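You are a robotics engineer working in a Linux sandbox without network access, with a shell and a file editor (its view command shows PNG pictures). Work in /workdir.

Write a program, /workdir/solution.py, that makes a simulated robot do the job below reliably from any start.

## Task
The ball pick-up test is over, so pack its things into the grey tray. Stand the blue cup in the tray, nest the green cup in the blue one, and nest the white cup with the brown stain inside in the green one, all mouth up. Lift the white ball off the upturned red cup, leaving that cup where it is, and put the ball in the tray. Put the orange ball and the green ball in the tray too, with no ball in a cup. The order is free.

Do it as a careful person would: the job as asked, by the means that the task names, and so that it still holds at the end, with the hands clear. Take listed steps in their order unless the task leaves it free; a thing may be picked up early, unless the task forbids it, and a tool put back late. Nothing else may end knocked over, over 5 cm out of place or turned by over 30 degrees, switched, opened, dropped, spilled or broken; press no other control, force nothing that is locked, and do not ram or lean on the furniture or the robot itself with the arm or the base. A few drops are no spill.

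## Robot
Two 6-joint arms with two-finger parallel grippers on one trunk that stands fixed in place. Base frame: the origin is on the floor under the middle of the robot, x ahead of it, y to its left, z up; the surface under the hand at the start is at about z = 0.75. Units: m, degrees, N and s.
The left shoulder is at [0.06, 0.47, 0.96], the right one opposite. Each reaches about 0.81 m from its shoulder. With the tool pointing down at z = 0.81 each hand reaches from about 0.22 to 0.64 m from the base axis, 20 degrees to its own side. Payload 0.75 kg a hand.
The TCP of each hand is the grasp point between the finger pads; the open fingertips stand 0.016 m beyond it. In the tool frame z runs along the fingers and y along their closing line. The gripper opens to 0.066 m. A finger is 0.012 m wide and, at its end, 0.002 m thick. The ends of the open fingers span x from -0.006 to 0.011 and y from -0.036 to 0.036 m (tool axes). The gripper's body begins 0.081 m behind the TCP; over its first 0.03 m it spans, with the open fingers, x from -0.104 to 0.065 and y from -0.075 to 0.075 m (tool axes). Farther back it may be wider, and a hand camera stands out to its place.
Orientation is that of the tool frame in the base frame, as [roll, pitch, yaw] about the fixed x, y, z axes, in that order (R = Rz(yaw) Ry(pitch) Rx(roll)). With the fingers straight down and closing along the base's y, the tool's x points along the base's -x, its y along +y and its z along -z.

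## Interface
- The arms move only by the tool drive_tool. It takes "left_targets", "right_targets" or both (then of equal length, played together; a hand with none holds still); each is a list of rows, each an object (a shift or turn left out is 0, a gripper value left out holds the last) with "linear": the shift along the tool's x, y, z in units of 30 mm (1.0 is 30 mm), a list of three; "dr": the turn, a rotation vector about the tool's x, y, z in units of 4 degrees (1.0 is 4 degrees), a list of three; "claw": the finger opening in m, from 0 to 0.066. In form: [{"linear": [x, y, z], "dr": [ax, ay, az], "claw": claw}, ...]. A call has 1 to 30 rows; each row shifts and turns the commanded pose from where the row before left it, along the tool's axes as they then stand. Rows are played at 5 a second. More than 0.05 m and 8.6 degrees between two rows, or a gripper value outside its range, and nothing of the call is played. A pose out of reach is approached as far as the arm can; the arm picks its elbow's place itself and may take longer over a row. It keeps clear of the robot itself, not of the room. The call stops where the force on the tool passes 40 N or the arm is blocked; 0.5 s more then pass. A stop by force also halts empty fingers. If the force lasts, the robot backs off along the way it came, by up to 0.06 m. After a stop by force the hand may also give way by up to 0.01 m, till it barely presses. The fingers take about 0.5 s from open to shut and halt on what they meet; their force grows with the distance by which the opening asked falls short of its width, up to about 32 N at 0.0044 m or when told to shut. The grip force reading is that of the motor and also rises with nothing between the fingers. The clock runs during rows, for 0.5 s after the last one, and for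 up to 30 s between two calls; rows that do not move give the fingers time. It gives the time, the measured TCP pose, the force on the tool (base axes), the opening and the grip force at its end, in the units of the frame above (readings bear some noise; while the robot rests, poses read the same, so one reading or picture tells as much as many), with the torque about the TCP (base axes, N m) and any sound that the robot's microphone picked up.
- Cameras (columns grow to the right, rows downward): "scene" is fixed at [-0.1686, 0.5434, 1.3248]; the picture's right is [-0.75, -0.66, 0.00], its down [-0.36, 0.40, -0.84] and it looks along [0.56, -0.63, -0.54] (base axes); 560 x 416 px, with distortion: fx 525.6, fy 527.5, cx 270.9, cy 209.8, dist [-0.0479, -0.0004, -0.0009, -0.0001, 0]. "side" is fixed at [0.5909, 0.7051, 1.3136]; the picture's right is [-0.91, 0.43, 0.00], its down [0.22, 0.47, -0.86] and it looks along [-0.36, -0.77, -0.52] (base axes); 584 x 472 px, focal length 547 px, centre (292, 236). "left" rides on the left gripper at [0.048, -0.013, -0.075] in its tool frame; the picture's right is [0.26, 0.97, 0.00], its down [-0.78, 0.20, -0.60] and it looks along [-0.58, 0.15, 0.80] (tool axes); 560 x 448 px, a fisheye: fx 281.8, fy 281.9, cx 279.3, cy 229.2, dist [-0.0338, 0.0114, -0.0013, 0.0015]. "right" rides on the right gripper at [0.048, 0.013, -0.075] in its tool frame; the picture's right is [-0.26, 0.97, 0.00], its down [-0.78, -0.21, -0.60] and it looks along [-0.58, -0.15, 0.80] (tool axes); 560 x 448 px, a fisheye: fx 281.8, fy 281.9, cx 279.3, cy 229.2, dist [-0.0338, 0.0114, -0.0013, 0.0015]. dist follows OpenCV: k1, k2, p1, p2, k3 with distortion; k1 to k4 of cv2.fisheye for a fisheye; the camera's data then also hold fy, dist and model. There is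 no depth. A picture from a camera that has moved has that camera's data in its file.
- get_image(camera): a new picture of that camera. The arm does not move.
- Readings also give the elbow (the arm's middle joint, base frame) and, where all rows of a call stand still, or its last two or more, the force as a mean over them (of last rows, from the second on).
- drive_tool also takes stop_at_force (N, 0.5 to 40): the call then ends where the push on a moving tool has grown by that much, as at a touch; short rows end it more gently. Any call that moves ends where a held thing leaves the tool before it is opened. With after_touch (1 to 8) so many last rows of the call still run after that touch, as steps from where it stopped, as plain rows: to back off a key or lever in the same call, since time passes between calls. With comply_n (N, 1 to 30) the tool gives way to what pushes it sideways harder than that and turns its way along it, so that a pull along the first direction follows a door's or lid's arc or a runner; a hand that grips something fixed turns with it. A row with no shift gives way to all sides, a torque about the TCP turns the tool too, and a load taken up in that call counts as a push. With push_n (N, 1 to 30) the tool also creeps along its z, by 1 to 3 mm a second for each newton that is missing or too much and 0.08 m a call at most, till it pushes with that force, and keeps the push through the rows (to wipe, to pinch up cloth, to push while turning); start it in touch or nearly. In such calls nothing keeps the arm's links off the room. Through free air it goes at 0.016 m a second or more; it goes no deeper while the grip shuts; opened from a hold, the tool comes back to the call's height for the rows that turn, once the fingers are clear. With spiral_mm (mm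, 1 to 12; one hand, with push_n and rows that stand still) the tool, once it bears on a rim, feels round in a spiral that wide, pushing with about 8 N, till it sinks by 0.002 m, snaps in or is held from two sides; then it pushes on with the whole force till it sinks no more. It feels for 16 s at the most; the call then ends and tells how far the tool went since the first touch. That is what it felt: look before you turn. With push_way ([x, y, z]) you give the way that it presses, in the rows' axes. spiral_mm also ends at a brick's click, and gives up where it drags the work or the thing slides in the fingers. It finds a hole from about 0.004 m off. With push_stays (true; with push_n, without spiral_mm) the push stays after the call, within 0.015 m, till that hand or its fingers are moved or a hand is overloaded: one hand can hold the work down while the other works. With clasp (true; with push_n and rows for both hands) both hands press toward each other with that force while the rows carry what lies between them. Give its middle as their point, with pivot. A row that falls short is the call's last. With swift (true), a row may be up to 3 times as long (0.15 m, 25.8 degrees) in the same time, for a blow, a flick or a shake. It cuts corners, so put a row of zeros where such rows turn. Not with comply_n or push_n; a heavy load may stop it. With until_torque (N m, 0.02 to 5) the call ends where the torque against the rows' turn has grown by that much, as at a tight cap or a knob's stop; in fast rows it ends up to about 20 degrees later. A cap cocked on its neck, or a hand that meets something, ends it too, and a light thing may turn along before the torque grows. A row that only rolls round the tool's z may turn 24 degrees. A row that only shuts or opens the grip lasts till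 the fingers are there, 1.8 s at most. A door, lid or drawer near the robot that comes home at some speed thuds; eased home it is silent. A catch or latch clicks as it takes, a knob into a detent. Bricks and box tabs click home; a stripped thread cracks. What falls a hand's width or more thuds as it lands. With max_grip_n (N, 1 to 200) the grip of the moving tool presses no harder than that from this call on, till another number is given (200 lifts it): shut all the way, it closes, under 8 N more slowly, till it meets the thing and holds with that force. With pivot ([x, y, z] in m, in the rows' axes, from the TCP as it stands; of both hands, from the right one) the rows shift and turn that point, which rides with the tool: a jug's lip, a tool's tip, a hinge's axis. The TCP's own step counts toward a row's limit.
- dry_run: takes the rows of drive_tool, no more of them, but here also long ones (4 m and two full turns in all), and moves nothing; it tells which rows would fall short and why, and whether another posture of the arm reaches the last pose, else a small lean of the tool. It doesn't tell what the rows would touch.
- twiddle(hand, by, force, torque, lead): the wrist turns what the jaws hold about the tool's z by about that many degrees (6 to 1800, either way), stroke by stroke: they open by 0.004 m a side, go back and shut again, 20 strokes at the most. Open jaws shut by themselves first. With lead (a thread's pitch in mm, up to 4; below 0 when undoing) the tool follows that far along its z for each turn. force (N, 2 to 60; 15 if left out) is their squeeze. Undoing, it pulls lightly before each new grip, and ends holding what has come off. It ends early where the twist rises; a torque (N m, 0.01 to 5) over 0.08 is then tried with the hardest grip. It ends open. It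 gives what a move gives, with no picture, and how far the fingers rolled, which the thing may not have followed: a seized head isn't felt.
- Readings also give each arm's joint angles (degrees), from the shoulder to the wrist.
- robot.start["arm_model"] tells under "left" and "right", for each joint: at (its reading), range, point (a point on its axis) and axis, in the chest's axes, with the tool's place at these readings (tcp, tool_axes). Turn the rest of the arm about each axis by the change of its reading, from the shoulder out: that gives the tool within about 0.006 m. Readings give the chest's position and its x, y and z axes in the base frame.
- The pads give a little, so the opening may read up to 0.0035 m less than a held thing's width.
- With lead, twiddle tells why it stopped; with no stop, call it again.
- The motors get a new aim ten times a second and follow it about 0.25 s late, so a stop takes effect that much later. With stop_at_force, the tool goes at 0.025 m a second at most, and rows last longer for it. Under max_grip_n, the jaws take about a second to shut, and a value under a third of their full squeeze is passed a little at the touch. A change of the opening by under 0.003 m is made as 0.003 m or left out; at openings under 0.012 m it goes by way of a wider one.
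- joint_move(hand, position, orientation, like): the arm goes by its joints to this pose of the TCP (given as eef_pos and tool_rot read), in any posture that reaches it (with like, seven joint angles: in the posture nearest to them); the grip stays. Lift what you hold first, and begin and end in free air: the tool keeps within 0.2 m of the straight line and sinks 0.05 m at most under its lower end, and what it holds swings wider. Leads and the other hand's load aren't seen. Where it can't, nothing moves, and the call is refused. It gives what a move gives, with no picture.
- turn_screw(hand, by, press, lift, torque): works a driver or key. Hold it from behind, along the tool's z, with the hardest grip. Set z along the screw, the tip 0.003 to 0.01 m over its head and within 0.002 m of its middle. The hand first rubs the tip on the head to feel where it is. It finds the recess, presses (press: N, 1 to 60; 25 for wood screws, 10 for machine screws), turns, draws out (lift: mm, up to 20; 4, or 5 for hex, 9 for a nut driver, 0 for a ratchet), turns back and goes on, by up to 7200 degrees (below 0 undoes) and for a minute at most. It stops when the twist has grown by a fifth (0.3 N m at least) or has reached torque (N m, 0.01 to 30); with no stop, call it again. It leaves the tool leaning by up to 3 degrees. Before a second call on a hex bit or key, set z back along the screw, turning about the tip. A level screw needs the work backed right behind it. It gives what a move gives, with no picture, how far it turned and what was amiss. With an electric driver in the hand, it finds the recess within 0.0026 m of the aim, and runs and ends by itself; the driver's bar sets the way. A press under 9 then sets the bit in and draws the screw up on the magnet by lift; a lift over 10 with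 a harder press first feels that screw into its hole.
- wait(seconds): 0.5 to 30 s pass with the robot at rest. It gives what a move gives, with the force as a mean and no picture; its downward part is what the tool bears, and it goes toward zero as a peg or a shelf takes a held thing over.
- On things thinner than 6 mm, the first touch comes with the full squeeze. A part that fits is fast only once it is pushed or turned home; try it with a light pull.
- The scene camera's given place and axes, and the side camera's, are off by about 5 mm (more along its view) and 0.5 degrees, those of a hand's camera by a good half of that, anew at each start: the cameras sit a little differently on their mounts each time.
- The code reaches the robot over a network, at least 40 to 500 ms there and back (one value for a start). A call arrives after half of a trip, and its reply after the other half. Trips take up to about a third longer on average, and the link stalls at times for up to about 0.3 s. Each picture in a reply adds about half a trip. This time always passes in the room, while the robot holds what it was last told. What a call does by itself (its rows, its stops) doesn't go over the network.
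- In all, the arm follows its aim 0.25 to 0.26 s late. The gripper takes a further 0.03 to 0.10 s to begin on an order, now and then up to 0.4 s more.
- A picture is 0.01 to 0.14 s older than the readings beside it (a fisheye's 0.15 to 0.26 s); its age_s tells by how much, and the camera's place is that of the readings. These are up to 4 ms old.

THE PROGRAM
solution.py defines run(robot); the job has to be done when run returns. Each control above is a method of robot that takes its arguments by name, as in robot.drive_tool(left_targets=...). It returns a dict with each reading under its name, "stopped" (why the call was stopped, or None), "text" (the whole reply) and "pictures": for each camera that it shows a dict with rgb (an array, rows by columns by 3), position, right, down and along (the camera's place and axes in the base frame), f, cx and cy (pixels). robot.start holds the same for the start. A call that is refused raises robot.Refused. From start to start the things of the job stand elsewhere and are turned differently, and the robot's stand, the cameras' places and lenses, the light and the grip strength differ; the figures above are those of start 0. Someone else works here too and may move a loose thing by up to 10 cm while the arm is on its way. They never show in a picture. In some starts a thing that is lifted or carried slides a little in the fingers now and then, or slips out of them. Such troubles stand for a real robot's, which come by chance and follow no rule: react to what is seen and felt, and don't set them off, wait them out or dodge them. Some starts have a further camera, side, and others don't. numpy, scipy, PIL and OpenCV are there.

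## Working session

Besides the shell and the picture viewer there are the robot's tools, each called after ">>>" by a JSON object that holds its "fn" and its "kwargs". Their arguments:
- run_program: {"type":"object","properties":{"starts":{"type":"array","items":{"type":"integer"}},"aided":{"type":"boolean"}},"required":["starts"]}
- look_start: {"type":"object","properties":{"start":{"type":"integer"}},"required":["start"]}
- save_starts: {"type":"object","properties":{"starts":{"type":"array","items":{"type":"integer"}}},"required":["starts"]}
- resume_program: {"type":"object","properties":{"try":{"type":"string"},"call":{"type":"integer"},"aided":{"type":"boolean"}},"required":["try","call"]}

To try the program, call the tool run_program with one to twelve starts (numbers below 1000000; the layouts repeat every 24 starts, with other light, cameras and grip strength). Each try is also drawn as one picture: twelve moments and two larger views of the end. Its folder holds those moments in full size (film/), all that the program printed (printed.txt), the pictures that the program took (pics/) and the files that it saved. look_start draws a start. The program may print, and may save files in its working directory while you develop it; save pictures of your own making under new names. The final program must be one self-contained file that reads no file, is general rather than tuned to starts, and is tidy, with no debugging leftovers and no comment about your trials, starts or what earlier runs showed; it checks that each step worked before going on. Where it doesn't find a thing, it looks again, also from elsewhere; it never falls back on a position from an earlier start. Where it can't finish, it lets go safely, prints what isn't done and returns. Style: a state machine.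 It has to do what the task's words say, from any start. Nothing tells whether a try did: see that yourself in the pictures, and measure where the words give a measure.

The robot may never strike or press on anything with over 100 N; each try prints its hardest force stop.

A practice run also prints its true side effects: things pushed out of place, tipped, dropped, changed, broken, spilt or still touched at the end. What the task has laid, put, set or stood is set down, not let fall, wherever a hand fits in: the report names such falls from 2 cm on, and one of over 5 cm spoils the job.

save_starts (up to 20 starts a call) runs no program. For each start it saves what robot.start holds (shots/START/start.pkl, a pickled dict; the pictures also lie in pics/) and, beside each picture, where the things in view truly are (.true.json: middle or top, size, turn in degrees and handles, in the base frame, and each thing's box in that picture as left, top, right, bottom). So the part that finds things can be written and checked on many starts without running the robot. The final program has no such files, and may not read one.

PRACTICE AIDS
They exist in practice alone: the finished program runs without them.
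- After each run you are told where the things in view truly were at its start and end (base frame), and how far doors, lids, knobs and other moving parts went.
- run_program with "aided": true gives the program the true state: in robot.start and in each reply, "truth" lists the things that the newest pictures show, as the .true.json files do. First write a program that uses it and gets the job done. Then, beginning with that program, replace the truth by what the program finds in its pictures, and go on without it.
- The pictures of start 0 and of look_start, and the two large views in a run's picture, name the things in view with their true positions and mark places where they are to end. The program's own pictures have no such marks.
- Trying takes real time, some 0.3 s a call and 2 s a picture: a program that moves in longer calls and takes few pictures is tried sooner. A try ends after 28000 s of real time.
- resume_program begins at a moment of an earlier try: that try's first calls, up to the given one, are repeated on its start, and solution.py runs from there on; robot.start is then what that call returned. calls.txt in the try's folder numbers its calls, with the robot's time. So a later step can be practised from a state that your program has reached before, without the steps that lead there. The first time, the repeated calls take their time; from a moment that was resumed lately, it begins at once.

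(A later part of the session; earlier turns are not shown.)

View /workdir/runs/020_start120008/film.png

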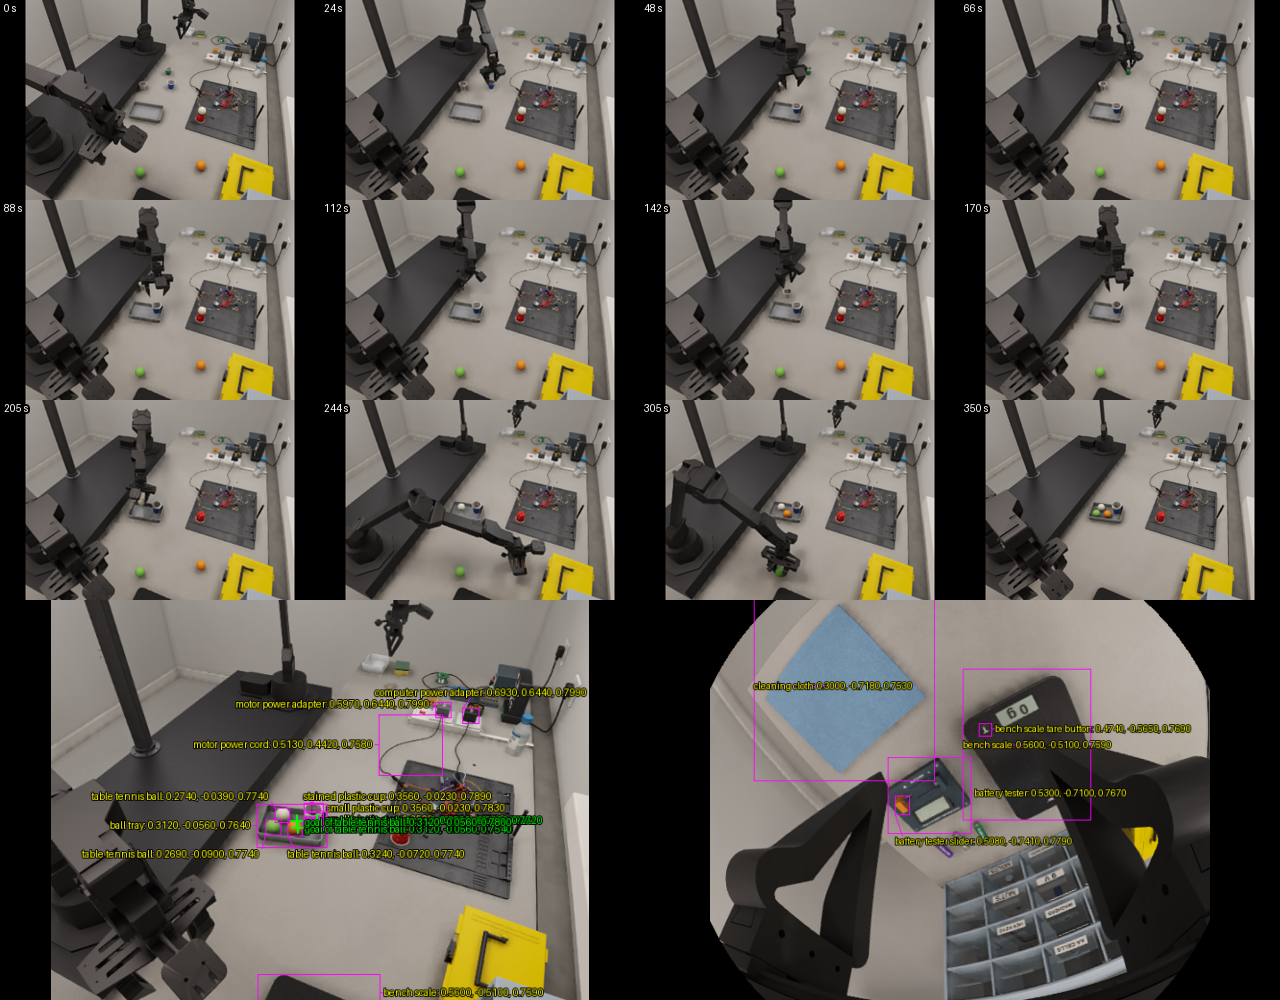

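>>> {"fn": "run_program", "kwargs": {"starts": [120001,120003,120005,120007,120009,120011,120013,120015,120017,120019,120021,120023]}}

```text
start 120001: the program ran to its end; ended at 268 s after 140 calls; force stops 0; side effects: none; picture: runs/021_start120001/film.png
truly, at the start (base frame, m): small plastic cup middle [0.364, 0.212, 0.772], turned -103.0 degrees; ball tray top [0.293, -0.071, 0.754], turned 85.0 degrees; small plastic cup middle [0.343, 0.295, 0.772], turned 36.0 degrees; stained plastic cup middle [0.279, 0.066, 0.772], turned -154.0 degrees; table tennis ball middle [0.537, 0.02, 0.816], turned -90.0 degrees; table tennis ball middle [0.476, -0.201, 0.77], turned -14.0 degrees; table tennis ball middle [0.303, -0.279, 0.77], turned -23.0 degrees; ball tray middle [0.293, -0.071, 0.764], turned 85.0 degrees; small plastic cup middle [0.537, 0.02, 0.774], turned -90.0 degrees; yellow link wire middle [0.531, 0.106, 0.755]; barrel power plug middle [0.47, 0.247, 0.761], turned -124.0 degrees; white return wire middle [0.539, 0.127, 0.754]; three-wire connector middle [0.599, 0.052, 0.753], turned -18.0 degrees; barrel power jack middle [0.496, 0.229, 0.76], turned -124.0 degrees; taped wire joint middle [0.491, 0.196, 0.755], turned -104.0 degrees; red spare wire middle [0.53, 0.234, 0.759]
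truly, at the end (base frame, m): small plastic cup middle [0.275, -0.017, 0.776], turned -115.0 degrees; ball tray top [0.293, -0.071, 0.754], turned 85.0 degrees; small plastic cup middle [0.275, -0.017, 0.783], turned 0.0 degrees; stained plastic cup middle [0.275, -0.017, 0.79], turned -98.0 degrees; table tennis ball middle [0.32, -0.046, 0.774], turned -144.0 degrees; table tennis ball middle [0.291, -0.119, 0.774], turned 26.0 degrees; table tennis ball middle [0.285, -0.079, 0.774], turned 13.0 degrees; ball tray middle [0.293, -0.071, 0.764], turned 85.0 degrees; bench scale tare button middle [0.424, -0.565, 0.769], slid to -0.0 (shut 0.0, open 0.002); bench power switch middle [0.475, 0.65, 0.781], turned to 10.0 degrees (shut -10.0, open 10.0); bench scale middle [0.51, -0.51, 0.759], turned -90.0 degrees; motor power cord middle [0.463, 0.442, 0.758]; battery tester slider middle [0.458, -0.741, 0.779], slid to -0.0 (shut 0.0, open 0.012); battery tester middle [0.48, -0.71, 0.767], turned -90.0 degrees; cleaning cloth middle [0.25, -0.718, 0.753], its own corners [[0.142, -0.627, 0.756], [0.157, -0.825, 0.754], [0.356, -0.809, 0.753], [0.341, -0.61, 0.753]], 100% lying open; battery middle [0.605, -0.671, 0.757], turned 84.0 degrees
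truly, parts that move: bench scale tare button slides from 0 (shut) to 2 (open) mm: -0 at the start, -0 to -0 on the way, -0 at the end; battery tester slider slides from 0 (shut) to 12 (open) mm: -0 at the start, -0 to -0 on the way, -0 at the end; bench power switch turns from -10 (shut) to 10 (open) degrees: 10 at the start, 10 to 10 on the way, 10 at the end; motor shaft turns from 0 (shut) to 360 (open) degrees: -0 at the start, -0 to -0 on the way, -0 at the end; tool box clasp turns from 0 (shut) to 80 (open) degrees: 0 at the start, 0 to 0 on the way, 0 at the end; tool box handle turns from 0 (shut) to 90 (open) degrees: -0 at the start, -0 to -0 on the way, -0 at the end; tool box lid turns from 0 (shut) to 100 (open) degrees: -0 at the start, -0 to -0 on the way, -0 at the end
Everything is packed.

start 120003: the program ran to its end; ended at 327 s after 167 calls; force stops 0; side effects: none; picture: runs/021_start120003/film.png
truly, at the start (base frame, m): small plastic cup middle [0.342, 0.136, 0.772], turned -42.0 degrees; ball tray top [0.374, -0.086, 0.754], turned 82.0 degrees; small plastic cup middle [0.429, 0.207, 0.772], turned -51.0 degrees; stained plastic cup middle [0.203, 0.258, 0.772], turned -99.0 degrees; table tennis ball middle [0.587, 0.07, 0.816], turned -90.0 degrees; table tennis ball middle [0.521, -0.197, 0.77], turned 112.0 degrees; table tennis ball middle [0.414, -0.226, 0.77], turned -35.0 degrees; ball tray middle [0.374, -0.086, 0.764], turned 82.0 degrees; bench scale tare button middle [0.474, -0.515, 0.769], slid to -0.0 (shut 0.0, open 0.002); bench scale middle [0.56, -0.46, 0.759], turned -90.0 degrees; battery tester slider middle [0.508, -0.691, 0.779], slid to -0.0 (shut 0.0, open 0.012); cleaning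 cloth middle [0.3, -0.668, 0.753], its own corners [[0.192, -0.577, 0.756], [0.207, -0.775, 0.754], [0.406, -0.759, 0.753], [0.391, -0.56, 0.753]], 100% lying open; battery tester middle [0.53, -0.66, 0.767], turned -90.0 degrees; barrel power plug middle [0.52, 0.297, 0.761], turned -124.0 degrees; taped wire joint middle [0.541, 0.246, 0.755], turned -104.0 degrees; barrel power jack middle [0.546, 0.279, 0.76], turned -124.0 degrees
truly, at the end (base frame, m): small plastic cup middle [0.399, -0.035, 0.776], turned -47.0 degrees; ball tray top [0.374, -0.086, 0.754], turned 82.0 degrees; small plastic cup middle [0.399, -0.035, 0.783], turned -41.0 degrees; stained plastic cup middle [0.399, -0.035, 0.79], turned -148.0 degrees; table tennis ball middle [0.35, -0.067, 0.774], turned -49.0 degrees; table tennis ball middle [0.358, -0.135, 0.774], turned 161.0 degrees; table tennis ball middle [0.397, -0.107, 0.774], turned -114.0 degrees; ball tray middle [0.374, -0.086, 0.764], turned 82.0 degrees; bench scale tare button middle [0.474, -0.515, 0.769], slid to -0.0 (shut 0.0, open 0.002); battery tester slider middle [0.508, -0.691, 0.779], slid to -0.0 (shut 0.0, open 0.012); motor power cord middle [0.513, 0.492, 0.758]; bench power switch middle [0.525, 0.7, 0.781], turned to 10.0 degrees (shut -10.0, open 10.0); cleaning cloth middle [0.3, -0.668, 0.753], its own corners [[0.192, -0.577, 0.756], [0.207, -0.775, 0.754], [0.406, -0.759, 0.753], [0.391, -0.56, 0.753]], 100% lying open; battery tester middle [0.53, -0.66, 0.767], turned -90.0 degrees; motor power adapter middle [0.597, 0.694, 0.799], turned -90.0 degrees; bench scale middle [0.56, -0.46, 0.759], turned -90.0 degrees
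truly, parts that move: bench scale tare button slides from 0 (shut) to 2 (open) mm: -0 at the start, -0 to -0 on the way, -0 at the end; battery tester slider slides from 0 (shut) to 12 (open) mm: -0 at the start, -0 to -0 on the way, -0 at the end; bench power switch turns from -10 (shut) to 10 (open) degrees: 10 at the start, 10 to 10 on the way, 10 at the end; motor shaft turns from 0 (shut) to 360 (open) degrees: -0 at the start, -0 to -0 on the way, -0 at the end; tool box clasp turns from 0 (shut) to 80 (open) degrees: 0 at the start, 0 to 0 on the way, 0 at the end; tool box handle turns from 0 (shut) to 90 (open) degrees: -0 at the start, -0 to -0 on the way, -0 at the end; tool box lid turns from 0 (shut) to 100 (open) degrees: -0 at the start, -0 to -0 on the way, -0 at the end
Everything is packed.

start 120005: the program ran to its end; ended at 270 s after 142 calls; force stops 0; side effects: none; picture: runs/021_start120005/film.png
truly, at the start (base frame, m): small plastic cup middle [0.361, 0.28, 0.772], turned 69.0 degrees; ball tray top [0.382, 0.042, 0.754], turned -73.0 degrees; small plastic cup middle [0.274, 0.196, 0.772], turned -178.0 degrees; stained plastic cup middle [0.224, 0.015, 0.772], turned 31.0 degrees; table tennis ball middle [0.537, 0.02, 0.816], turned -90.0 degrees; table tennis ball middle [0.432, -0.316, 0.77], turned -59.0 degrees; table tennis ball middle [0.368, -0.342, 0.77], turned 0.0 degrees; ball tray middle [0.382, 0.042, 0.764], turned -73.0 degrees; small plastic cup middle [0.537, 0.02, 0.774], turned -90.0 degrees; barrel power plug middle [0.47, 0.247, 0.761], turned -124.0 degrees; taped wire joint middle [0.491, 0.196, 0.755], turned -104.0 degrees; spare wire connector middle [0.493, 0.211, 0.753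], turned -148.0 degrees; barrel power jack middle [0.496, 0.229, 0.76], turned -124.0 degrees; tool box clasp middle [0.691, -0.291, 0.825], turned to 0.0 degrees (shut 0.0, open 80.0); yellow link wire middle [0.531, 0.106, 0.755]; red spare wire middle [0.53, 0.234, 0.759]
truly, at the end (base frame, m): small plastic cup middle [0.393, 0.095, 0.776], turned 68.0 degrees; ball tray top [0.382, 0.042, 0.754], turned -73.0 degrees; small plastic cup middle [0.393, 0.095, 0.783], turned -173.0 degrees; stained plastic cup middle [0.393, 0.095, 0.789], turned -22.0 degrees; table tennis ball middle [0.357, 0.068, 0.774], turned -30.0 degrees; table tennis ball middle [0.375, -0.001, 0.774], turned -85.0 degrees; table tennis ball middle [0.403, 0.027, 0.774], turned 17.0 degrees; ball tray middle [0.382, 0.042, 0.764], turned -73.0 degrees; bench scale tare button middle [0.424, -0.565, 0.769], slid to -0.0 (shut 0.0, open 0.002); motor power adapter middle [0.547, 0.644, 0.799], turned -90.0 degrees; bench scale middle [0.51, -0.51, 0.759], turned -90.0 degrees; motor power cord middle [0.463, 0.442, 0.758]; battery tester slider middle [0.458, -0.741, 0.779], slid to -0.0 (shut 0.0, open 0.012); battery tester middle [0.48, -0.71, 0.767], turned -90.0 degrees; computer power adapter middle [0.643, 0.644, 0.799], turned -90.0 degrees; cleaning cloth middle [0.25, -0.718, 0.753], its own corners [[0.142, -0.627, 0.756], [0.157, -0.825, 0.754], [0.356, -0.809, 0.753], [0.341, -0.61, 0.753]], 100% lying open
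truly, parts that move: tool box clasp turns from 0 (shut) to 80 (open) degrees: 0 at the start, 0 to 0 on the way, 0 at the end; bench scale tare button slides from 0 (shut) to 2 (open) mm: -0 at the start, -0 to -0 on the way, -0 at the end; battery tester slider slides from 0 (shut) to 12 (open) mm: -0 at the start, -0 to -0 on the way, -0 at the end; motor shaft turns from 0 (shut) to 360 (open) degrees: -0 at the start, -0 to -0 on the way, -0 at the end; bench power switch turns from -10 (shut) to 10 (open) degrees: 10 at the start, 10 to 10 on the way, 10 at the end; tool box handle turns from 0 (shut) to 90 (open) degrees: -0 at the start, -0 to -0 on the way, -0 at the end; tool box lid turns from 0 (shut) to 100 (open) degrees: -0 at the start, -0 to -0 on the way, -0 at the end
Everything is packed.

start 120007: the program ran to its end; ended at 281 s after 142 calls; force stops 0; side effects: none; picture: runs/021_start120007/film.png
truly, at the start (base frame, m): small plastic cup middle [0.412, 0.205, 0.772], turned 58.0 degrees; ball tray top [0.366, -0.033, 0.754], turned 97.0 degrees; small plastic cup middle [0.248, 0.251, 0.772], turned 10.0 degrees; stained plastic cup middle [0.24, 0.113, 0.772], turned 176.0 degrees; table tennis ball middle [0.587, 0.07, 0.816], turned -90.0 degrees; table tennis ball middle [0.486, -0.27, 0.77], turned 174.0 degrees; table tennis ball middle [0.387, -0.234, 0.77], turned 39.0 degrees; ball tray middle [0.366, -0.033, 0.764], turned 97.0 degrees; barrel power plug middle [0.52, 0.297, 0.761], turned -124.0 degrees; taped wire joint middle [0.541, 0.246, 0.755], turned -104.0 degrees; small plastic cup middle [0.587, 0.07, 0.774], turned -90.0 degrees; barrel power jack middle [0.546, 0.279, 0.76],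 turned -124.0 degrees; yellow link wire middle [0.581, 0.156, 0.755]; white return wire middle [0.589, 0.177, 0.754]; red spare wire middle [0.58, 0.284, 0.759]; orange extension wire middle [0.584, 0.283, 0.76]
truly, at the end (base frame, m): small plastic cup middle [0.383, 0.022, 0.776], turned 58.0 degrees; ball tray top [0.366, -0.033, 0.754], turned 97.0 degrees; small plastic cup middle [0.383, 0.022, 0.783], turned -58.0 degrees; stained plastic cup middle [0.383, 0.022, 0.789], turned 123.0 degrees; table tennis ball middle [0.347, -0.01, 0.774], turned -24.0 degrees; table tennis ball middle [0.358, -0.081, 0.774], turned -164.0 degrees; table tennis ball middle [0.393, -0.061, 0.774], turned -22.0 degrees; ball tray middle [0.366, -0.033, 0.764], turned 97.0 degrees; bench scale tare button middle [0.474, -0.515, 0.769], slid to -0.0 (shut 0.0, open 0.002); battery tester slider middle [0.508, -0.691, 0.779], slid to -0.0 (shut 0.0, open 0.012); cleaning cloth middle [0.3, -0.668, 0.753], its own corners [[0.192, -0.577, 0.756], [0.207, -0.775, 0.754], [0.406, -0.759, 0.753], [0.391, -0.56, 0.753]], 100% lying open; motor power cord middle [0.513, 0.492, 0.758]; bench power switch middle [0.525, 0.7, 0.781], turned to 10.0 degrees (shut -10.0, open 10.0); battery tester middle [0.53, -0.66, 0.767], turned -90.0 degrees; motor power adapter middle [0.597, 0.694, 0.799], turned -90.0 degrees; bench scale middle [0.56, -0.46, 0.759], turned -90.0 degrees
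truly, parts that move: bench scale tare button slides from 0 (shut) to 2 (open) mm: -0 at the start, -0 to -0 on the way, -0 at the end; battery tester slider slides from 0 (shut) to 12 (open) mm: -0 at the start, -0 to -0 on the way, -0 at the end; motor shaft turns from 0 (shut) to 360 (open) degrees: -0 at the start, -0 to -0 on the way, -0 at the end; bench power switch turns from -10 (shut) to 10 (open) degrees: 10 at the start, 10 to 10 on the way, 10 at the end; tool box clasp turns from 0 (shut) to 80 (open) degrees: 0 at the start, 0 to 0 on the way, 0 at the end; tool box handle turns from 0 (shut) to 90 (open) degrees: -0 at the start, -0 to -0 on the way, -0 at the end; tool box lid turns from 0 (shut) to 100 (open) degrees: -0 at the start, -0 to -0 on the way, -0 at the end
Everything is packed.

start 120009: the program ran to its end; ended at 330 s after 149 calls; force stops 0; side effects: none; picture: runs/021_start120009/film.png
truly, at the start (base frame, m): small plastic cup middle [0.343, 0.124, 0.772], turned 39.0 degrees; ball tray top [0.37, -0.159, 0.754], turned -52.0 degrees; small plastic cup middle [0.252, 0.146, 0.772], turned 167.0 degrees; stained plastic cup middle [0.341, 0.003, 0.772], turned 145.0 degrees; table tennis ball middle [0.587, -0.13, 0.816], turned -90.0 degrees; table tennis ball middle [0.556, -0.318, 0.77], turned 105.0 degrees; table tennis ball middle [0.372, -0.326, 0.77], turned 166.0 degrees; ball tray middle [0.37, -0.159, 0.764], turned -52.0 degrees; barrel power plug middle [0.52, 0.097, 0.761], turned -124.0 degrees; taped wire joint middle [0.541, 0.046, 0.755], turned -104.0 degrees; barrel power jack middle [0.546, 0.079, 0.76], turned -124.0 degrees; red spare wire middle [0.58, 0.084, 0.759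]; orange extension wire middle [0.584, 0.083, 0.76]; brown extension wire middle [0.585, 0.081, 0.76]; yellow link wire middle [0.581, -0.044, 0.755]; white return wire middle [0.589, -0.023, 0.754]
truly, at the end (base frame, m): small plastic cup middle [0.377, -0.213, 0.776], turned 71.0 degrees; ball tray top [0.37, -0.159, 0.754], turned -52.0 degrees; small plastic cup middle [0.377, -0.213, 0.783], turned 116.0 degrees; stained plastic cup middle [0.377, -0.213, 0.789], turned 140.0 degrees; table tennis ball middle [0.402, -0.161, 0.774], turned -79.0 degrees; table tennis ball middle [0.348, -0.116, 0.774], turned -160.0 degrees; table tennis ball middle [0.35, -0.159, 0.774], turned -96.0 degrees; ball tray middle [0.37, -0.159, 0.764], turned -52.0 degrees; bench power switch middle [0.525, 0.5, 0.781], turned to 10.0 degrees (shut -10.0, open 10.0); bench scale tare button middle [0.474, -0.715, 0.769], slid to -0.0 (shut 0.0, open 0.002); motor power adapter middle [0.597, 0.494, 0.799], turned -90.0 degrees; practice circuit board middle [0.54, 0.66, 0.758], turned -84.0 degrees; bench scale middle [0.56, -0.66, 0.759], turned -90.0 degrees; computer power adapter middle [0.693, 0.494, 0.799], turned -90.0 degrees; soldering iron middle [0.684, 0.745, 0.789], turned -90.0 degrees; motor power cord middle [0.513, 0.292, 0.758]
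truly, parts that move: bench power switch turns from -10 (shut) to 10 (open) degrees: 10 at the start, 10 to 10 on the way, 10 at the end; motor shaft turns from 0 (shut) to 360 (open) degrees: -0 at the start, -0 to -0 on the way, -0 at the end; tool box clasp turns from 0 (shut) to 80 (open) degrees: 0 at the start, 0 to 0 on the way, 0 at the end; tool box handle turns from 0 (shut) to 90 (open) degrees: -0 at the start, -0 to -0 on the way, -0 at the end; tool box lid turns from 0 (shut) to 100 (open) degrees: -0 at the start, -0 to -0 on the way, -0 at the end; bench scale tare button slides from 0 (shut) to 2 (open) mm: -0 at the start, -0 to -0 on the way, -0 at the end
Everything is packed.

start 120011: the program ran to its end; ended at 317 s after 139 calls; force stops 0; side effects: none; picture: runs/021_start120011/film.png
truly, at the start (base frame, m): small plastic cup middle [0.37, 0.234, 0.772], turned 142.0 degrees; ball tray top [0.366, 0.001, 0.754], turned -32.0 degrees; small plastic cup middle [0.417, 0.388, 0.772], turned -15.0 degrees; stained plastic cup middle [0.267, 0.256, 0.772], turned -137.0 degrees; table tennis ball middle [0.587, 0.07, 0.816], turned -90.0 degrees; table tennis ball middle [0.507, -0.159, 0.77], turned 135.0 degrees; table tennis ball middle [0.36, -0.332, 0.77], turned 21.0 degrees; ball tray middle [0.366, 0.001, 0.764], turned -32.0 degrees; barrel power plug middle [0.52, 0.297, 0.761], turned -124.0 degrees; barrel power jack middle [0.546, 0.279, 0.76], turned -124.0 degrees; taped wire joint middle [0.541, 0.246, 0.755], turned -104.0 degrees; small plastic cup middle [0.587, 0.07, 0.774], turned -90.0 degrees; red spare wire middle [0.58, 0.284, 0.759]; orange extension wire middle [0.584, 0.283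, 0.76]; brown extension wire middle [0.585, 0.281, 0.76]; white return wire middle [0.589, 0.177, 0.754]
truly, at the end (base frame, m): small plastic cup middle [0.307, 0.012, 0.776], turned 103.0 degrees; ball tray top [0.366, 0.001, 0.754], turned -32.0 degrees; small plastic cup middle [0.307, 0.012, 0.783], turned -62.0 degrees; stained plastic cup middle [0.307, 0.012, 0.789], turned -152.0 degrees; table tennis ball middle [0.36, 0.025, 0.774], turned 174.0 degrees; table tennis ball middle [0.383, -0.029, 0.774], turned 155.0 degrees; table tennis ball middle [0.41, 0.005, 0.774], turned -26.0 degrees; ball tray middle [0.366, 0.001, 0.764], turned -32.0 degrees; bench scale tare button middle [0.474, -0.515, 0.769], slid to -0.0 (shut 0.0, open 0.002); battery tester slider middle [0.508, -0.691, 0.779], slid to -0.0 (shut 0.0, open 0.012); cleaning cloth middle [0.3, -0.668, 0.753], its own corners [[0.192, -0.577, 0.756], [0.207, -0.775, 0.754], [0.406, -0.759, 0.753], [0.391, -0.56, 0.753]], 100% lying open; motor power cord middle [0.513, 0.492, 0.758]; bench power switch middle [0.525, 0.7, 0.781], turned to 10.0 degrees (shut -10.0, open 10.0); battery tester middle [0.53, -0.66, 0.767], turned -90.0 degrees; motor power adapter middle [0.597, 0.694, 0.799], turned -90.0 degrees; bench scale middle [0.56, -0.46, 0.759], turned -90.0 degrees
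truly, parts that move: bench scale tare button slides from 0 (shut) to 2 (open) mm: -0 at the start, -0 to -0 on the way, -0 at the end; battery tester slider slides from 0 (shut) to 12 (open) mm: -0 at the start, -0 to -0 on the way, -0 at the end; motor shaft turns from 0 (shut) to 360 (open) degrees: -0 at the start, -0 to -0 on the way, -0 at the end; bench power switch turns from -10 (shut) to 10 (open) degrees: 10 at the start, 10 to 10 on the way, 10 at the end; tool box clasp turns from 0 (shut) to 80 (open) degrees: 0 at the start, 0 to 0 on the way, 0 at the end; tool box handle turns from 0 (shut) to 90 (open) degrees: -0 at the start, -0 to -0 on the way, -0 at the end; tool box lid turns from 0 (shut) to 100 (open) degrees: -0 at the start, -0 to -0 on the way, -0 at the end
Everything is packed.

start 120013: the program ran to its end; ended at 320 s after 158 calls; force stops 0; side effects: none; picture: runs/021_start120013/film.png
truly, at the start (base frame, m): small plastic cup middle [0.354, 0.21, 0.772], turned -71.0 degrees; ball tray top [0.314, 0.029, 0.754], turned 156.0 degrees; small plastic cup middle [0.334, 0.451, 0.772], turned -65.0 degrees; stained plastic cup middle [0.233, 0.173, 0.772], turned 87.0 degrees; table tennis ball middle [0.537, 0.07, 0.816], turned -90.0 degrees; table tennis ball middle [0.344, -0.119, 0.77], turned 157.0 degrees; table tennis ball middle [0.282, -0.152, 0.77], turned -93.0 degrees; ball tray middle [0.314, 0.029, 0.764], turned 156.0 degrees; barrel power plug middle [0.47, 0.297, 0.761], turned -124.0 degrees; barrel power jack middle [0.496, 0.279, 0.76], turned -124.0 degrees; taped wire joint middle [0.491, 0.246, 0.755], turned -104.0 degrees; red spare wire middle [0.53, 0.284, 0.759];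 orange extension wire middle [0.534, 0.283, 0.76]; brown extension wire middle [0.535, 0.281, 0.76]; motor power cord middle [0.463, 0.492, 0.758]; white return wire middle [0.539, 0.177, 0.754]
truly, at the end (base frame, m): small plastic cup middle [0.357, -0.005, 0.776], turned -106.0 degrees; ball tray top [0.314, 0.029, 0.754], turned 156.0 degrees; small plastic cup middle [0.357, -0.005, 0.783], turned -121.0 degrees; stained plastic cup middle [0.357, -0.005, 0.789], turned 27.0 degrees; table tennis ball middle [0.281, 0.016, 0.774], turned -160.0 degrees; table tennis ball middle [0.275, 0.062, 0.774], turned -142.0 degrees; table tennis ball middle [0.328, 0.041, 0.774], turned -25.0 degrees; ball tray middle [0.314, 0.029, 0.764], turned 156.0 degrees; bench scale tare button middle [0.424, -0.515, 0.769], slid to -0.0 (shut 0.0, open 0.002); battery tester slider middle [0.458, -0.691, 0.779], slid to -0.0 (shut 0.0, open 0.012); battery tester middle [0.48, -0.66, 0.767], turned -90.0 degrees; motor power cord middle [0.463, 0.492, 0.758]; bench power switch middle [0.475, 0.7, 0.781], turned to 10.0 degrees (shut -10.0, open 10.0); motor power adapter middle [0.547, 0.694, 0.799], turned -90.0 degrees; bench scale middle [0.51, -0.46, 0.759], turned -90.0 degrees; cleaning cloth middle [0.25, -0.668, 0.753], its own corners [[0.142, -0.577, 0.756], [0.157, -0.775, 0.754], [0.356, -0.759, 0.753], [0.341, -0.56, 0.753]], 100% lying open
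truly, parts that move: bench scale tare button slides from 0 (shut) to 2 (open) mm: -0 at the start, -0 to -0 on the way, -0 at the end; battery tester slider slides from 0 (shut) to 12 (open) mm: -0 at the start, -0 to -0 on the way, -0 at the end; motor shaft turns from 0 (shut) to 360 (open) degrees: -0 at the start, -0 to -0 on the way, -0 at the end; bench power switch turns from -10 (shut) to 10 (open) degrees: 10 at the start, 10 to 10 on the way, 10 at the end
Everything is packed.

start 120015: the program ran to its end; ended at 314 s after 148 calls; force stops 0; side effects: none; picture: runs/021_start120015/film.png
truly, at the start (base frame, m): small plastic cup middle [0.412, 0.09, 0.772], turned 18.0 degrees; ball tray top [0.414, -0.122, 0.754], turned -80.0 degrees; small plastic cup middle [0.351, 0.26, 0.772], turned -29.0 degrees; stained plastic cup middle [0.238, 0.046, 0.772], turned 1.0 degrees; table tennis ball middle [0.587, -0.03, 0.816], turned -90.0 degrees; table tennis ball middle [0.64, -0.309, 0.77], turned -107.0 degrees; table tennis ball middle [0.294, -0.31, 0.77], turned -126.0 degrees; ball tray middle [0.414, -0.122, 0.764], turned -80.0 degrees; barrel power plug middle [0.52, 0.197, 0.761], turned -124.0 degrees; taped wire joint middle [0.541, 0.146, 0.755], turned -104.0 degrees; barrel power jack middle [0.546, 0.179, 0.76], turned -124.0 degrees; red spare wire middle [0.58, 0.184, 0.759]; yellow link wire middle [0.581, 0.056, 0.755]; orange extension wire middle [0.584, 0.183, 0.76]; brown extension wire middle [0.585, 0.181, 0.76]; white return wire middle [0.589, 0.077, 0.754]
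truly, at the end (base frame, m): small plastic cup middle [0.383, -0.072, 0.776], turned 22.0 degrees; ball tray top [0.414, -0.122, 0.754], turned -80.0 degrees; small plastic cup middle [0.383, -0.072, 0.783], turned -53.0 degrees; stained plastic cup middle [0.383, -0.072, 0.789], turned 26.0 degrees; table tennis ball middle [0.426, -0.102, 0.774], turned -136.0 degrees; table tennis ball middle [0.403, -0.156, 0.774], turned -122.0 degrees; table tennis ball middle [0.448, -0.157, 0.774], turned -136.0 degrees; ball tray middle [0.414, -0.122, 0.764], turned -80.0 degrees; bench scale tare button middle [0.474, -0.615, 0.769], slid to -0.0 (shut 0.0, open 0.002); motor power adapter middle [0.597, 0.594, 0.799], turned -90.0 degrees; bench scale middle [0.56, -0.56, 0.759], turned -90.0 degrees; motor power cord middle [0.513, 0.392, 0.758]; cleaning cloth middle [0.3, -0.768, 0.753], its own corners [[0.192, -0.677, 0.756], [0.207, -0.875, 0.754], [0.406, -0.859, 0.753], [0.391, -0.66, 0.753]], 100% lying open; battery tester slider middle [0.508, -0.791, 0.779], slid to -0.0 (shut 0.0, open 0.012); battery tester middle [0.53, -0.76, 0.767], turned -90.0 degrees; practice circuit board middle [0.54, 0.76, 0.758], turned -84.0 degrees
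truly, parts that move: bench scale tare button slides from 0 (shut) to 2 (open) mm: -0 at the start, -0 to -0 on the way, -0 at the end; motor shaft turns from 0 (shut) to 360 (open) degrees: -0 at the start, -0 to -0 on the way, -0 at the end; battery tester slider slides from 0 (shut) to 12 (open) mm: -0 at the start, -0 to -0 on the way, -0 at the end; tool box clasp turns from 0 (shut) to 80 (open) degrees: 0 at the start, 0 to 0 on the way, 0 at the end; tool box handle turns from 0 (shut) to 90 (open) degrees: -0 at the start, -0 to -0 on the way, -0 at the end; tool box lid turns from 0 (shut) to 100 (open) degrees: -0 at the start, -0 to -0 on the way, -0 at the end; second left parts cabinet drawer slides from 0 (shut) to 125 (open) mm: 0 at the start, 0 to 0 on the way, 0 at the end; third left parts cabinet drawer slides from 0 (shut) to 125 (open) mm: 0 at the start, 0 to 0 on the way, 0 at the end
Everything is packed.

start 120017: the program ran to its end; ended at 350 s after 174 calls; force stops 0; side effects: none; picture: runs/021_start120017/film.png
truly, at the start (base frame, m): small plastic cup middle [0.349, 0.289, 0.772], turned -4.0 degrees; ball tray top [0.45, 0.11, 0.754], turned 65.0 degrees; small plastic cup middle [0.393, 0.374, 0.772], turned 157.0 degrees; stained plastic cup middle [0.236, 0.221, 0.772], turned 77.0 degrees; table tennis ball middle [0.637, 0.12, 0.816], turned -90.0 degrees; table tennis ball middle [0.64, -0.205, 0.77], turned -30.0 degrees; table tennis ball middle [0.419, -0.22, 0.77], turned 130.0 degrees; ball tray middle [0.45, 0.11, 0.764], turned 65.0 degrees; barrel power plug middle [0.57, 0.347, 0.761], turned -124.0 degrees; barrel power jack middle [0.596, 0.329, 0.76], turned -124.0 degrees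; taped wire joint middle [0.591, 0.296, 0.755], turned -104.0 degrees; red spare wire middle [0.63, 0.334, 0.759]; orange extension wire middle [0.634, 0.333, 0.76]; brown extension wire middle [0.635, 0.331, 0.76]; motor power cord middle [0.563, 0.542, 0.758]; white return wire middle [0.639, 0.227, 0.754]
truly, at the end (base frame, m): small plastic cup middle [0.452, 0.167, 0.776], turned -101.0 degrees; ball tray top [0.45, 0.11, 0.754], turned 65.0 degrees; small plastic cup middle [0.452, 0.167, 0.783], turned 90.0 degrees; stained plastic cup middle [0.452, 0.167, 0.789], turned 45.0 degrees; table tennis ball middle [0.473, 0.116, 0.774], turned -118.0 degrees; table tennis ball middle [0.436, 0.066, 0.774], turned -15.0 degrees; table tennis ball middle [0.414, 0.1, 0.774], turned 178.0 degrees; ball tray middle [0.45, 0.11, 0.764], turned 65.0 degrees; cleaning cloth middle [0.35, -0.618, 0.753], its own corners [[0.242, -0.527, 0.756], [0.257, -0.725, 0.754], [0.456, -0.709, 0.753], [0.441, -0.51, 0.753]], 100% lying open; battery tester slider middle [0.558, -0.641, 0.779], slid to -0.0 (shut 0.0, open 0.012); bench scale tare button middle [0.524, -0.465, 0.769], slid to -0.0 (shut 0.0, open 0.002); motor power cord middle [0.563, 0.542, 0.758]; battery tester middle [0.58, -0.61, 0.767], turned -90.0 degrees; bench scale middle [0.61, -0.41, 0.759], turned -90.0 degrees; motor power adapter middle [0.647, 0.744, 0.799], turned -90.0 degrees; barrel power plug middle [0.57, 0.347, 0.761], turned -124.0 degrees
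truly, parts that move: bench scale tare button slides from 0 (shut) to 2 (open) mm: -0 at the start, -0 to -0 on the way, -0 at the end; battery tester slider slides from 0 (shut) to 12 (open) mm: -0 at the start, -0 to -0 on the way, -0 at the end; motor shaft turns from 0 (shut) to 360 (open) degrees: -0 at the start, -0 to -0 on the way, -0 at the end; tool box clasp turns from 0 (shut) to 80 (open) degrees: 0 at the start, 0 to 0 on the way, 0 at the end; tool box handle turns from 0 (shut) to 90 (open) degrees: -0 at the start, -0 to -0 on the way, -0 at the end; tool box lid turns from 0 (shut) to 100 (open) degrees: -0 at the start, -0 to -0 on the way, -0 at the end; second left parts cabinet drawer slides from 0 (shut) to 125 (open) mm: 0 at the start, 0 to 0 on the way, 0 at the end; third left parts cabinet drawer slides from 0 (shut) to 125 (open) mm: 0 at the start, 0 to 0 on the way, 0 at the end
Everything is packed.

start 120019: the program ran to its end; ended at 301 s after 151 calls; force stops 0; side effects: none; picture: runs/021_start120019/film.png
truly, at the start (base frame, m): small plastic cup middle [0.401, 0.053, 0.772], turned 166.0 degrees; ball tray top [0.358, -0.112, 0.754], turned -52.0 degrees; small plastic cup middle [0.249, 0.283, 0.772], turned 147.0 degrees; stained plastic cup middle [0.276, 0.094, 0.772], turned 21.0 degrees; table tennis ball middle [0.587, -0.03, 0.816], turned -90.0 degrees; table tennis ball middle [0.678, -0.223, 0.77], turned -44.0 degrees; table tennis ball middle [0.331, -0.337, 0.77], turned 9.0 degrees; ball tray middle [0.358, -0.112, 0.764], turned -52.0 degrees; barrel power plug middle [0.52, 0.197, 0.761], turned -124.0 degrees; taped wire joint middle [0.541, 0.146, 0.755], turned -104.0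 degrees; barrel power jack middle [0.546, 0.179, 0.76], turned -124.0 degrees; red spare wire middle [0.58, 0.184, 0.759]; yellow link wire middle [0.581, 0.056, 0.755]; orange extension wire middle [0.584, 0.183, 0.76]; brown extension wire middle [0.585, 0.181, 0.76]; white return wire middle [0.589, 0.077, 0.754]
truly, at the end (base frame, m): small plastic cup middle [0.324, -0.066, 0.776], turned 135.0 degrees; ball tray top [0.358, -0.112, 0.754], turned -52.0 degrees; small plastic cup middle [0.324, -0.066, 0.783], turned 112.0 degrees; stained plastic cup middle [0.324, -0.066, 0.789], turned 37.0 degrees; table tennis ball middle [0.406, -0.13, 0.774], turned 76.0 degrees; table tennis ball middle [0.337, -0.127, 0.774], turned -29.0 degrees; table tennis ball middle [0.372, -0.157, 0.774], turned -17.0 degrees; ball tray middle [0.358, -0.112, 0.764], turned -52.0 degrees; bench scale tare button middle [0.474, -0.615, 0.769], slid to -0.0 (shut 0.0, open 0.002); bench power switch middle [0.525, 0.6, 0.781], turned to 10.0 degrees (shut -10.0, open 10.0); motor power adapter middle [0.597, 0.594, 0.799], turned -90.0 degrees; bench scale middle [0.56, -0.56, 0.759], turned -90.0 degrees; motor power cord middle [0.513, 0.392, 0.758]; cleaning cloth middle [0.3, -0.768, 0.753], its own corners [[0.192, -0.677, 0.756], [0.207, -0.875, 0.754], [0.406, -0.859, 0.753], [0.391, -0.66, 0.753]], 100% lying open; battery tester slider middle [0.508, -0.791, 0.779], slid to -0.0 (shut 0.0, open 0.012); battery tester middle [0.53, -0.76, 0.767], turned -90.0 degrees
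truly, parts that move: bench scale tare button slides from 0 (shut) to 2 (open) mm: -0 at the start, -0 to -0 on the way, -0 at the end; battery tester slider slides from 0 (shut) to 12 (open) mm: -0 at the start, -0 to -0 on the way, -0 at the end; bench power switch turns from -10 (shut) to 10 (open) degrees: 10 at the start, 10 to 10 on the way, 10 at the end; motor shaft turns from 0 (shut) to 360 (open) degrees: -0 at the start, -0 to -0 on the way, -0 at the end; tool box clasp turns from 0 (shut) to 80 (open) degrees: 0 at the start, 0 to 0 on the way, 0 at the end; tool box handle turns from 0 (shut) to 90 (open) degrees: -0 at the start, -0 to -0 on the way, -0 at the end; tool box lid turns from 0 (shut) to 100 (open) degrees: -0 at the start, -0 to -0 on the way, -0 at the end
Everything is packed.

start 120021: the program ran to its end; ended at 332 s after 151 calls; force stops 0; side effects: none; picture: runs/021_start120021/film.png
truly, at the start (base frame, m): small plastic cup middle [0.376, 0.234, 0.772], turned -11.0 degrees; ball tray top [0.396, 0.073, 0.754], turned -81.0 degrees; small plastic cup middle [0.32, 0.367, 0.772], turned 140.0 degrees; stained plastic cup middle [0.283, 0.096, 0.772], turned 84.0 degrees; table tennis ball middle [0.537, 0.07, 0.816], turned -90.0 degrees; table tennis ball middle [0.361, -0.115, 0.77], turned 85.0 degrees; table tennis ball middle [0.288, -0.209, 0.77], turned 175.0 degrees; ball tray middle [0.396, 0.073, 0.764], turned -81.0 degrees; small plastic cup middle [0.537, 0.07, 0.774], turned -90.0 degrees; barrel power plug middle [0.47, 0.297, 0.761], turned -124.0 degrees; barrel power jack middle [0.496, 0.279, 0.76], turned -124.0 degrees; taped wire joint middle [0.491, 0.246, 0.755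], turned -104.0 degrees; red spare wire middle [0.53, 0.284, 0.759]; orange extension wire middle [0.534, 0.283, 0.76]; brown extension wire middle [0.535, 0.281, 0.76]; yellow link wire middle [0.531, 0.156, 0.755]
truly, at the end (base frame, m): small plastic cup middle [0.407, 0.13, 0.776], turned -19.0 degrees; ball tray top [0.396, 0.073, 0.754], turned -81.0 degrees; small plastic cup middle [0.407, 0.13, 0.783], turned 117.0 degrees; stained plastic cup middle [0.407, 0.13, 0.789], turned 41.0 degrees; table tennis ball middle [0.369, 0.117, 0.774], turned -67.0 degrees; table tennis ball middle [0.397, 0.031, 0.774], turned 121.0 degrees; table tennis ball middle [0.41, 0.072, 0.774], turned 154.0 degrees; ball tray middle [0.396, 0.073, 0.764], turned -81.0 degrees; bench scale tare button middle [0.424, -0.515, 0.769], slid to -0.0 (shut 0.0, open 0.002); battery tester slider middle [0.458, -0.691, 0.779], slid to -0.0 (shut 0.0, open 0.012); motor power cord middle [0.463, 0.492, 0.758]; battery tester middle [0.48, -0.66, 0.767], turned -90.0 degrees; bench power switch middle [0.475, 0.7, 0.781], turned to 10.0 degrees (shut -10.0, open 10.0); motor power adapter middle [0.547, 0.694, 0.799], turned -90.0 degrees; bench scale middle [0.51, -0.46, 0.759], turned -90.0 degrees; cleaning cloth middle [0.25, -0.668, 0.753], its own corners [[0.142, -0.577, 0.756], [0.157, -0.775, 0.754], [0.356, -0.759, 0.753], [0.341, -0.56, 0.753]], 100% lying open
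truly, parts that move: bench scale tare button slides from 0 (shut) to 2 (open) mm: -0 at the start, -0 to -0 on the way, -0 at the end; battery tester slider slides from 0 (shut) to 12 (open) mm: -0 at the start, -0 to -0 on the way, -0 at the end; motor shaft turns from 0 (shut) to 360 (open) degrees: -0 at the start, -0 to -0 on the way, -0 at the end; tool box clasp turns from 0 (shut) to 80 (open) degrees: 0 at the start, 0 to 0 on the way, 0 at the end; bench power switch turns from -10 (shut) to 10 (open) degrees: 10 at the start, 10 to 10 on the way, 10 at the end
Everything is packed.

start 120023: the program ran to its end; ended at 408 s after 214 calls; force stops 0; side effects: none; picture: runs/021_start120023/film.png
truly, at the start (base frame, m): small plastic cup middle [0.31, -0.038, 0.772], turned 1.0 degrees; ball tray top [0.34, -0.234, 0.754], turned -172.0 degrees; small plastic cup middle [0.29, 0.208, 0.772], turned 133.0 degrees; stained plastic cup middle [0.202, -0.019, 0.772], turned -119.0 degrees; table tennis ball middle [0.587, -0.13, 0.816], turned -90.0 degrees; table tennis ball middle [0.634, -0.31, 0.77], turned 148.0 degrees; table tennis ball middle [0.35, -0.343, 0.77], turned 4.0 degrees; ball tray middle [0.34, -0.234, 0.764], turned -172.0 degrees; barrel power plug middle [0.52, 0.097, 0.761], turned -124.0 degrees; taped wire joint middle [0.541, 0.046, 0.755], turned -104.0 degrees; barrel power jack middle [0.546, 0.079, 0.76], turned -124.0 degrees; spare wire connector middle [0.543, 0.061, 0.753], turned -148.0 degrees; red spare wire middle [0.58, 0.084, 0.759]; orange extension wire middle [0.584, 0.083, 0.76]; brown extension wire middle [0.585, 0.081, 0.76]; bench scale tare button middle [0.474, -0.715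, 0.769], slid to -0.0 (shut 0.0, open 0.002)
truly, at the end (base frame, m): small plastic cup middle [0.293, -0.265, 0.776], turned -3.0 degrees; ball tray top [0.34, -0.234, 0.754], turned -172.0 degrees; small plastic cup middle [0.293, -0.265, 0.783], turned 94.0 degrees; stained plastic cup middle [0.293, -0.265, 0.789], turned -74.0 degrees; table tennis ball middle [0.311, -0.212, 0.774], turned -30.0 degrees; table tennis ball middle [0.384, -0.22, 0.774], turned 139.0 degrees; table tennis ball middle [0.345, -0.242, 0.774], turned -56.0 degrees; ball tray middle [0.34, -0.234, 0.764], turned -172.0 degrees; bench power switch middle [0.525, 0.5, 0.781], turned to 10.0 degrees (shut -10.0, open 10.0); motor power adapter middle [0.597, 0.494, 0.799], turned -90.0 degrees; bench scale tare button middle [0.474, -0.715, 0.769], slid to -0.0 (shut 0.0, open 0.002); practice circuit board middle [0.54, 0.66, 0.758], turned -84.0 degrees; bench scale middle [0.56, -0.66, 0.759], turned -90.0 degrees; computer power adapter middle [0.693, 0.494, 0.799], turned -90.0 degrees; soldering iron middle [0.684, 0.745, 0.789], turned -90.0 degrees; motor power cord middle [0.513, 0.292, 0.758]
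truly, parts that move: bench scale tare button slides from 0 (shut) to 2 (open) mm: -0 at the start, -0 to -0 on the way, -0 at the end; bench power switch turns from -10 (shut) to 10 (open) degrees: 10 at the start, 10 to 10 on the way, 10 at the end; tool box clasp turns from 0 (shut) to 80 (open) degrees: 0 at the start, 0 to 0 on the way, 0 at the end; tool box handle turns from 0 (shut) to 90 (open) degrees: -0 at the start, -0 to -0 on the way, -0 at the end; tool box lid turns from 0 (shut) to 100 (open) degrees: -0 at the start, -0 to -0 on the way, -0 at the end
Everything is packed.
```

```bash
cd /workdir && ls runs/021_start120001 runs/021_start120001/film && ls runs/021_start120001/pics | tail -6 && python3 - <<'E'
import json,glob
f=sorted(glob.glob('shots/*/pics/*scene*.true.json')+glob.glob('shots/*/*scene*.true.json'))[0]
d=json.load(open(f))
items=d if isinstance(d,list) else d.get('things',d)
for t in items:
    s=json.dumps(t)
    if 'tray' in s or 'cup' in s or 'tennis' in s: print(s[:260])
E
cat runs/021_start12*/printed.txt | sort | uniq -c; cat runs/020_start12*/printed.txt | sort | uniq -c
```

```text
runs/021_start120001:
calls.txt
film
film.png
pics
printed.txt
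solution.py

runs/021_start120001/film:
00_0s.png
01_23s.png
02_42s.png
03_61s.png
04_80s.png
05_99s.png
06_113s.png
07_135s.png
08_163s.png
09_199s.png
10_235s.png
11_268s.png
160_right.json
160_right.png
167_right.json
167_right.png
169_right.json
169_right.png
{"name": "small plastic cup", "centre": [0.425, 0.239, 0.772], "size": [0.05, 0.05, 0.045], "yaw": 115.0, "tilt": 0, "foot_top_z": [0.75, 0.795], "box": [100, 271, 133, 309]}
{"name": "ball tray", "top": [0.336, -0.028, 0.754], "size": [0.164, 0.104], "yaw": 106.0}
{"name": "small plastic cup", "centre": [0.281, 0.282, 0.772], "size": [0.05, 0.05, 0.045], "yaw": -99.0, "tilt": 0, "foot_top_z": [0.75, 0.795], "box": [133, 330, 170, 373]}
{"name": "stained plastic cup", "centre": [0.343, 0.163, 0.772], "size": [0.05, 0.05, 0.045], "yaw": -14.0, "tilt": 0, "foot_top_z": [0.75, 0.795], "box": [171, 271, 203, 308]}
{"name": "table tennis ball", "centre": [0.587, 0.07, 0.816], "size": [0.04, 0.04, 0.04], "yaw": -90.0, "tilt": 0, "foot_top_z": [0.796, 0.836], "box": [129, 184, 150, 204]}
{"name": "table tennis ball", "centre": [0.524, -0.099, 0.77], "size": [0.04, 0.04, 0.04], "yaw": -85.0, "tilt": 0, "foot_top_z": [0.75, 0.79], "box": [217, 183, 235, 201]}
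{"name": "table tennis ball", "centre": [0.34, -0.174, 0.77], "size": [0.04, 0.04, 0.04], "yaw": 44.0, "tilt": 0, "foot_top_z": [0.75, 0.79], "box": [307, 199, 328, 218]}
{"name": "ball tray", "centre": [0.336, -0.028, 0.764], "size": [0.17, 0.11, 0.028], "yaw": 106.0, "tilt": 0, "foot_top_z": [0.75, 0.778], "box": [223, 210, 315, 284]}
{"name": "small plastic cup", "centre": [0.587, 0.07, 0.774], "size": [0.05, 0.05, 0.045], "yaw": -90.0, "tilt": 180, "foot_top_z": [0.752, 0.797], "box": [131, 200, 156, 228]}
     12 Everything is packed.
     12 Everything is packed.
```

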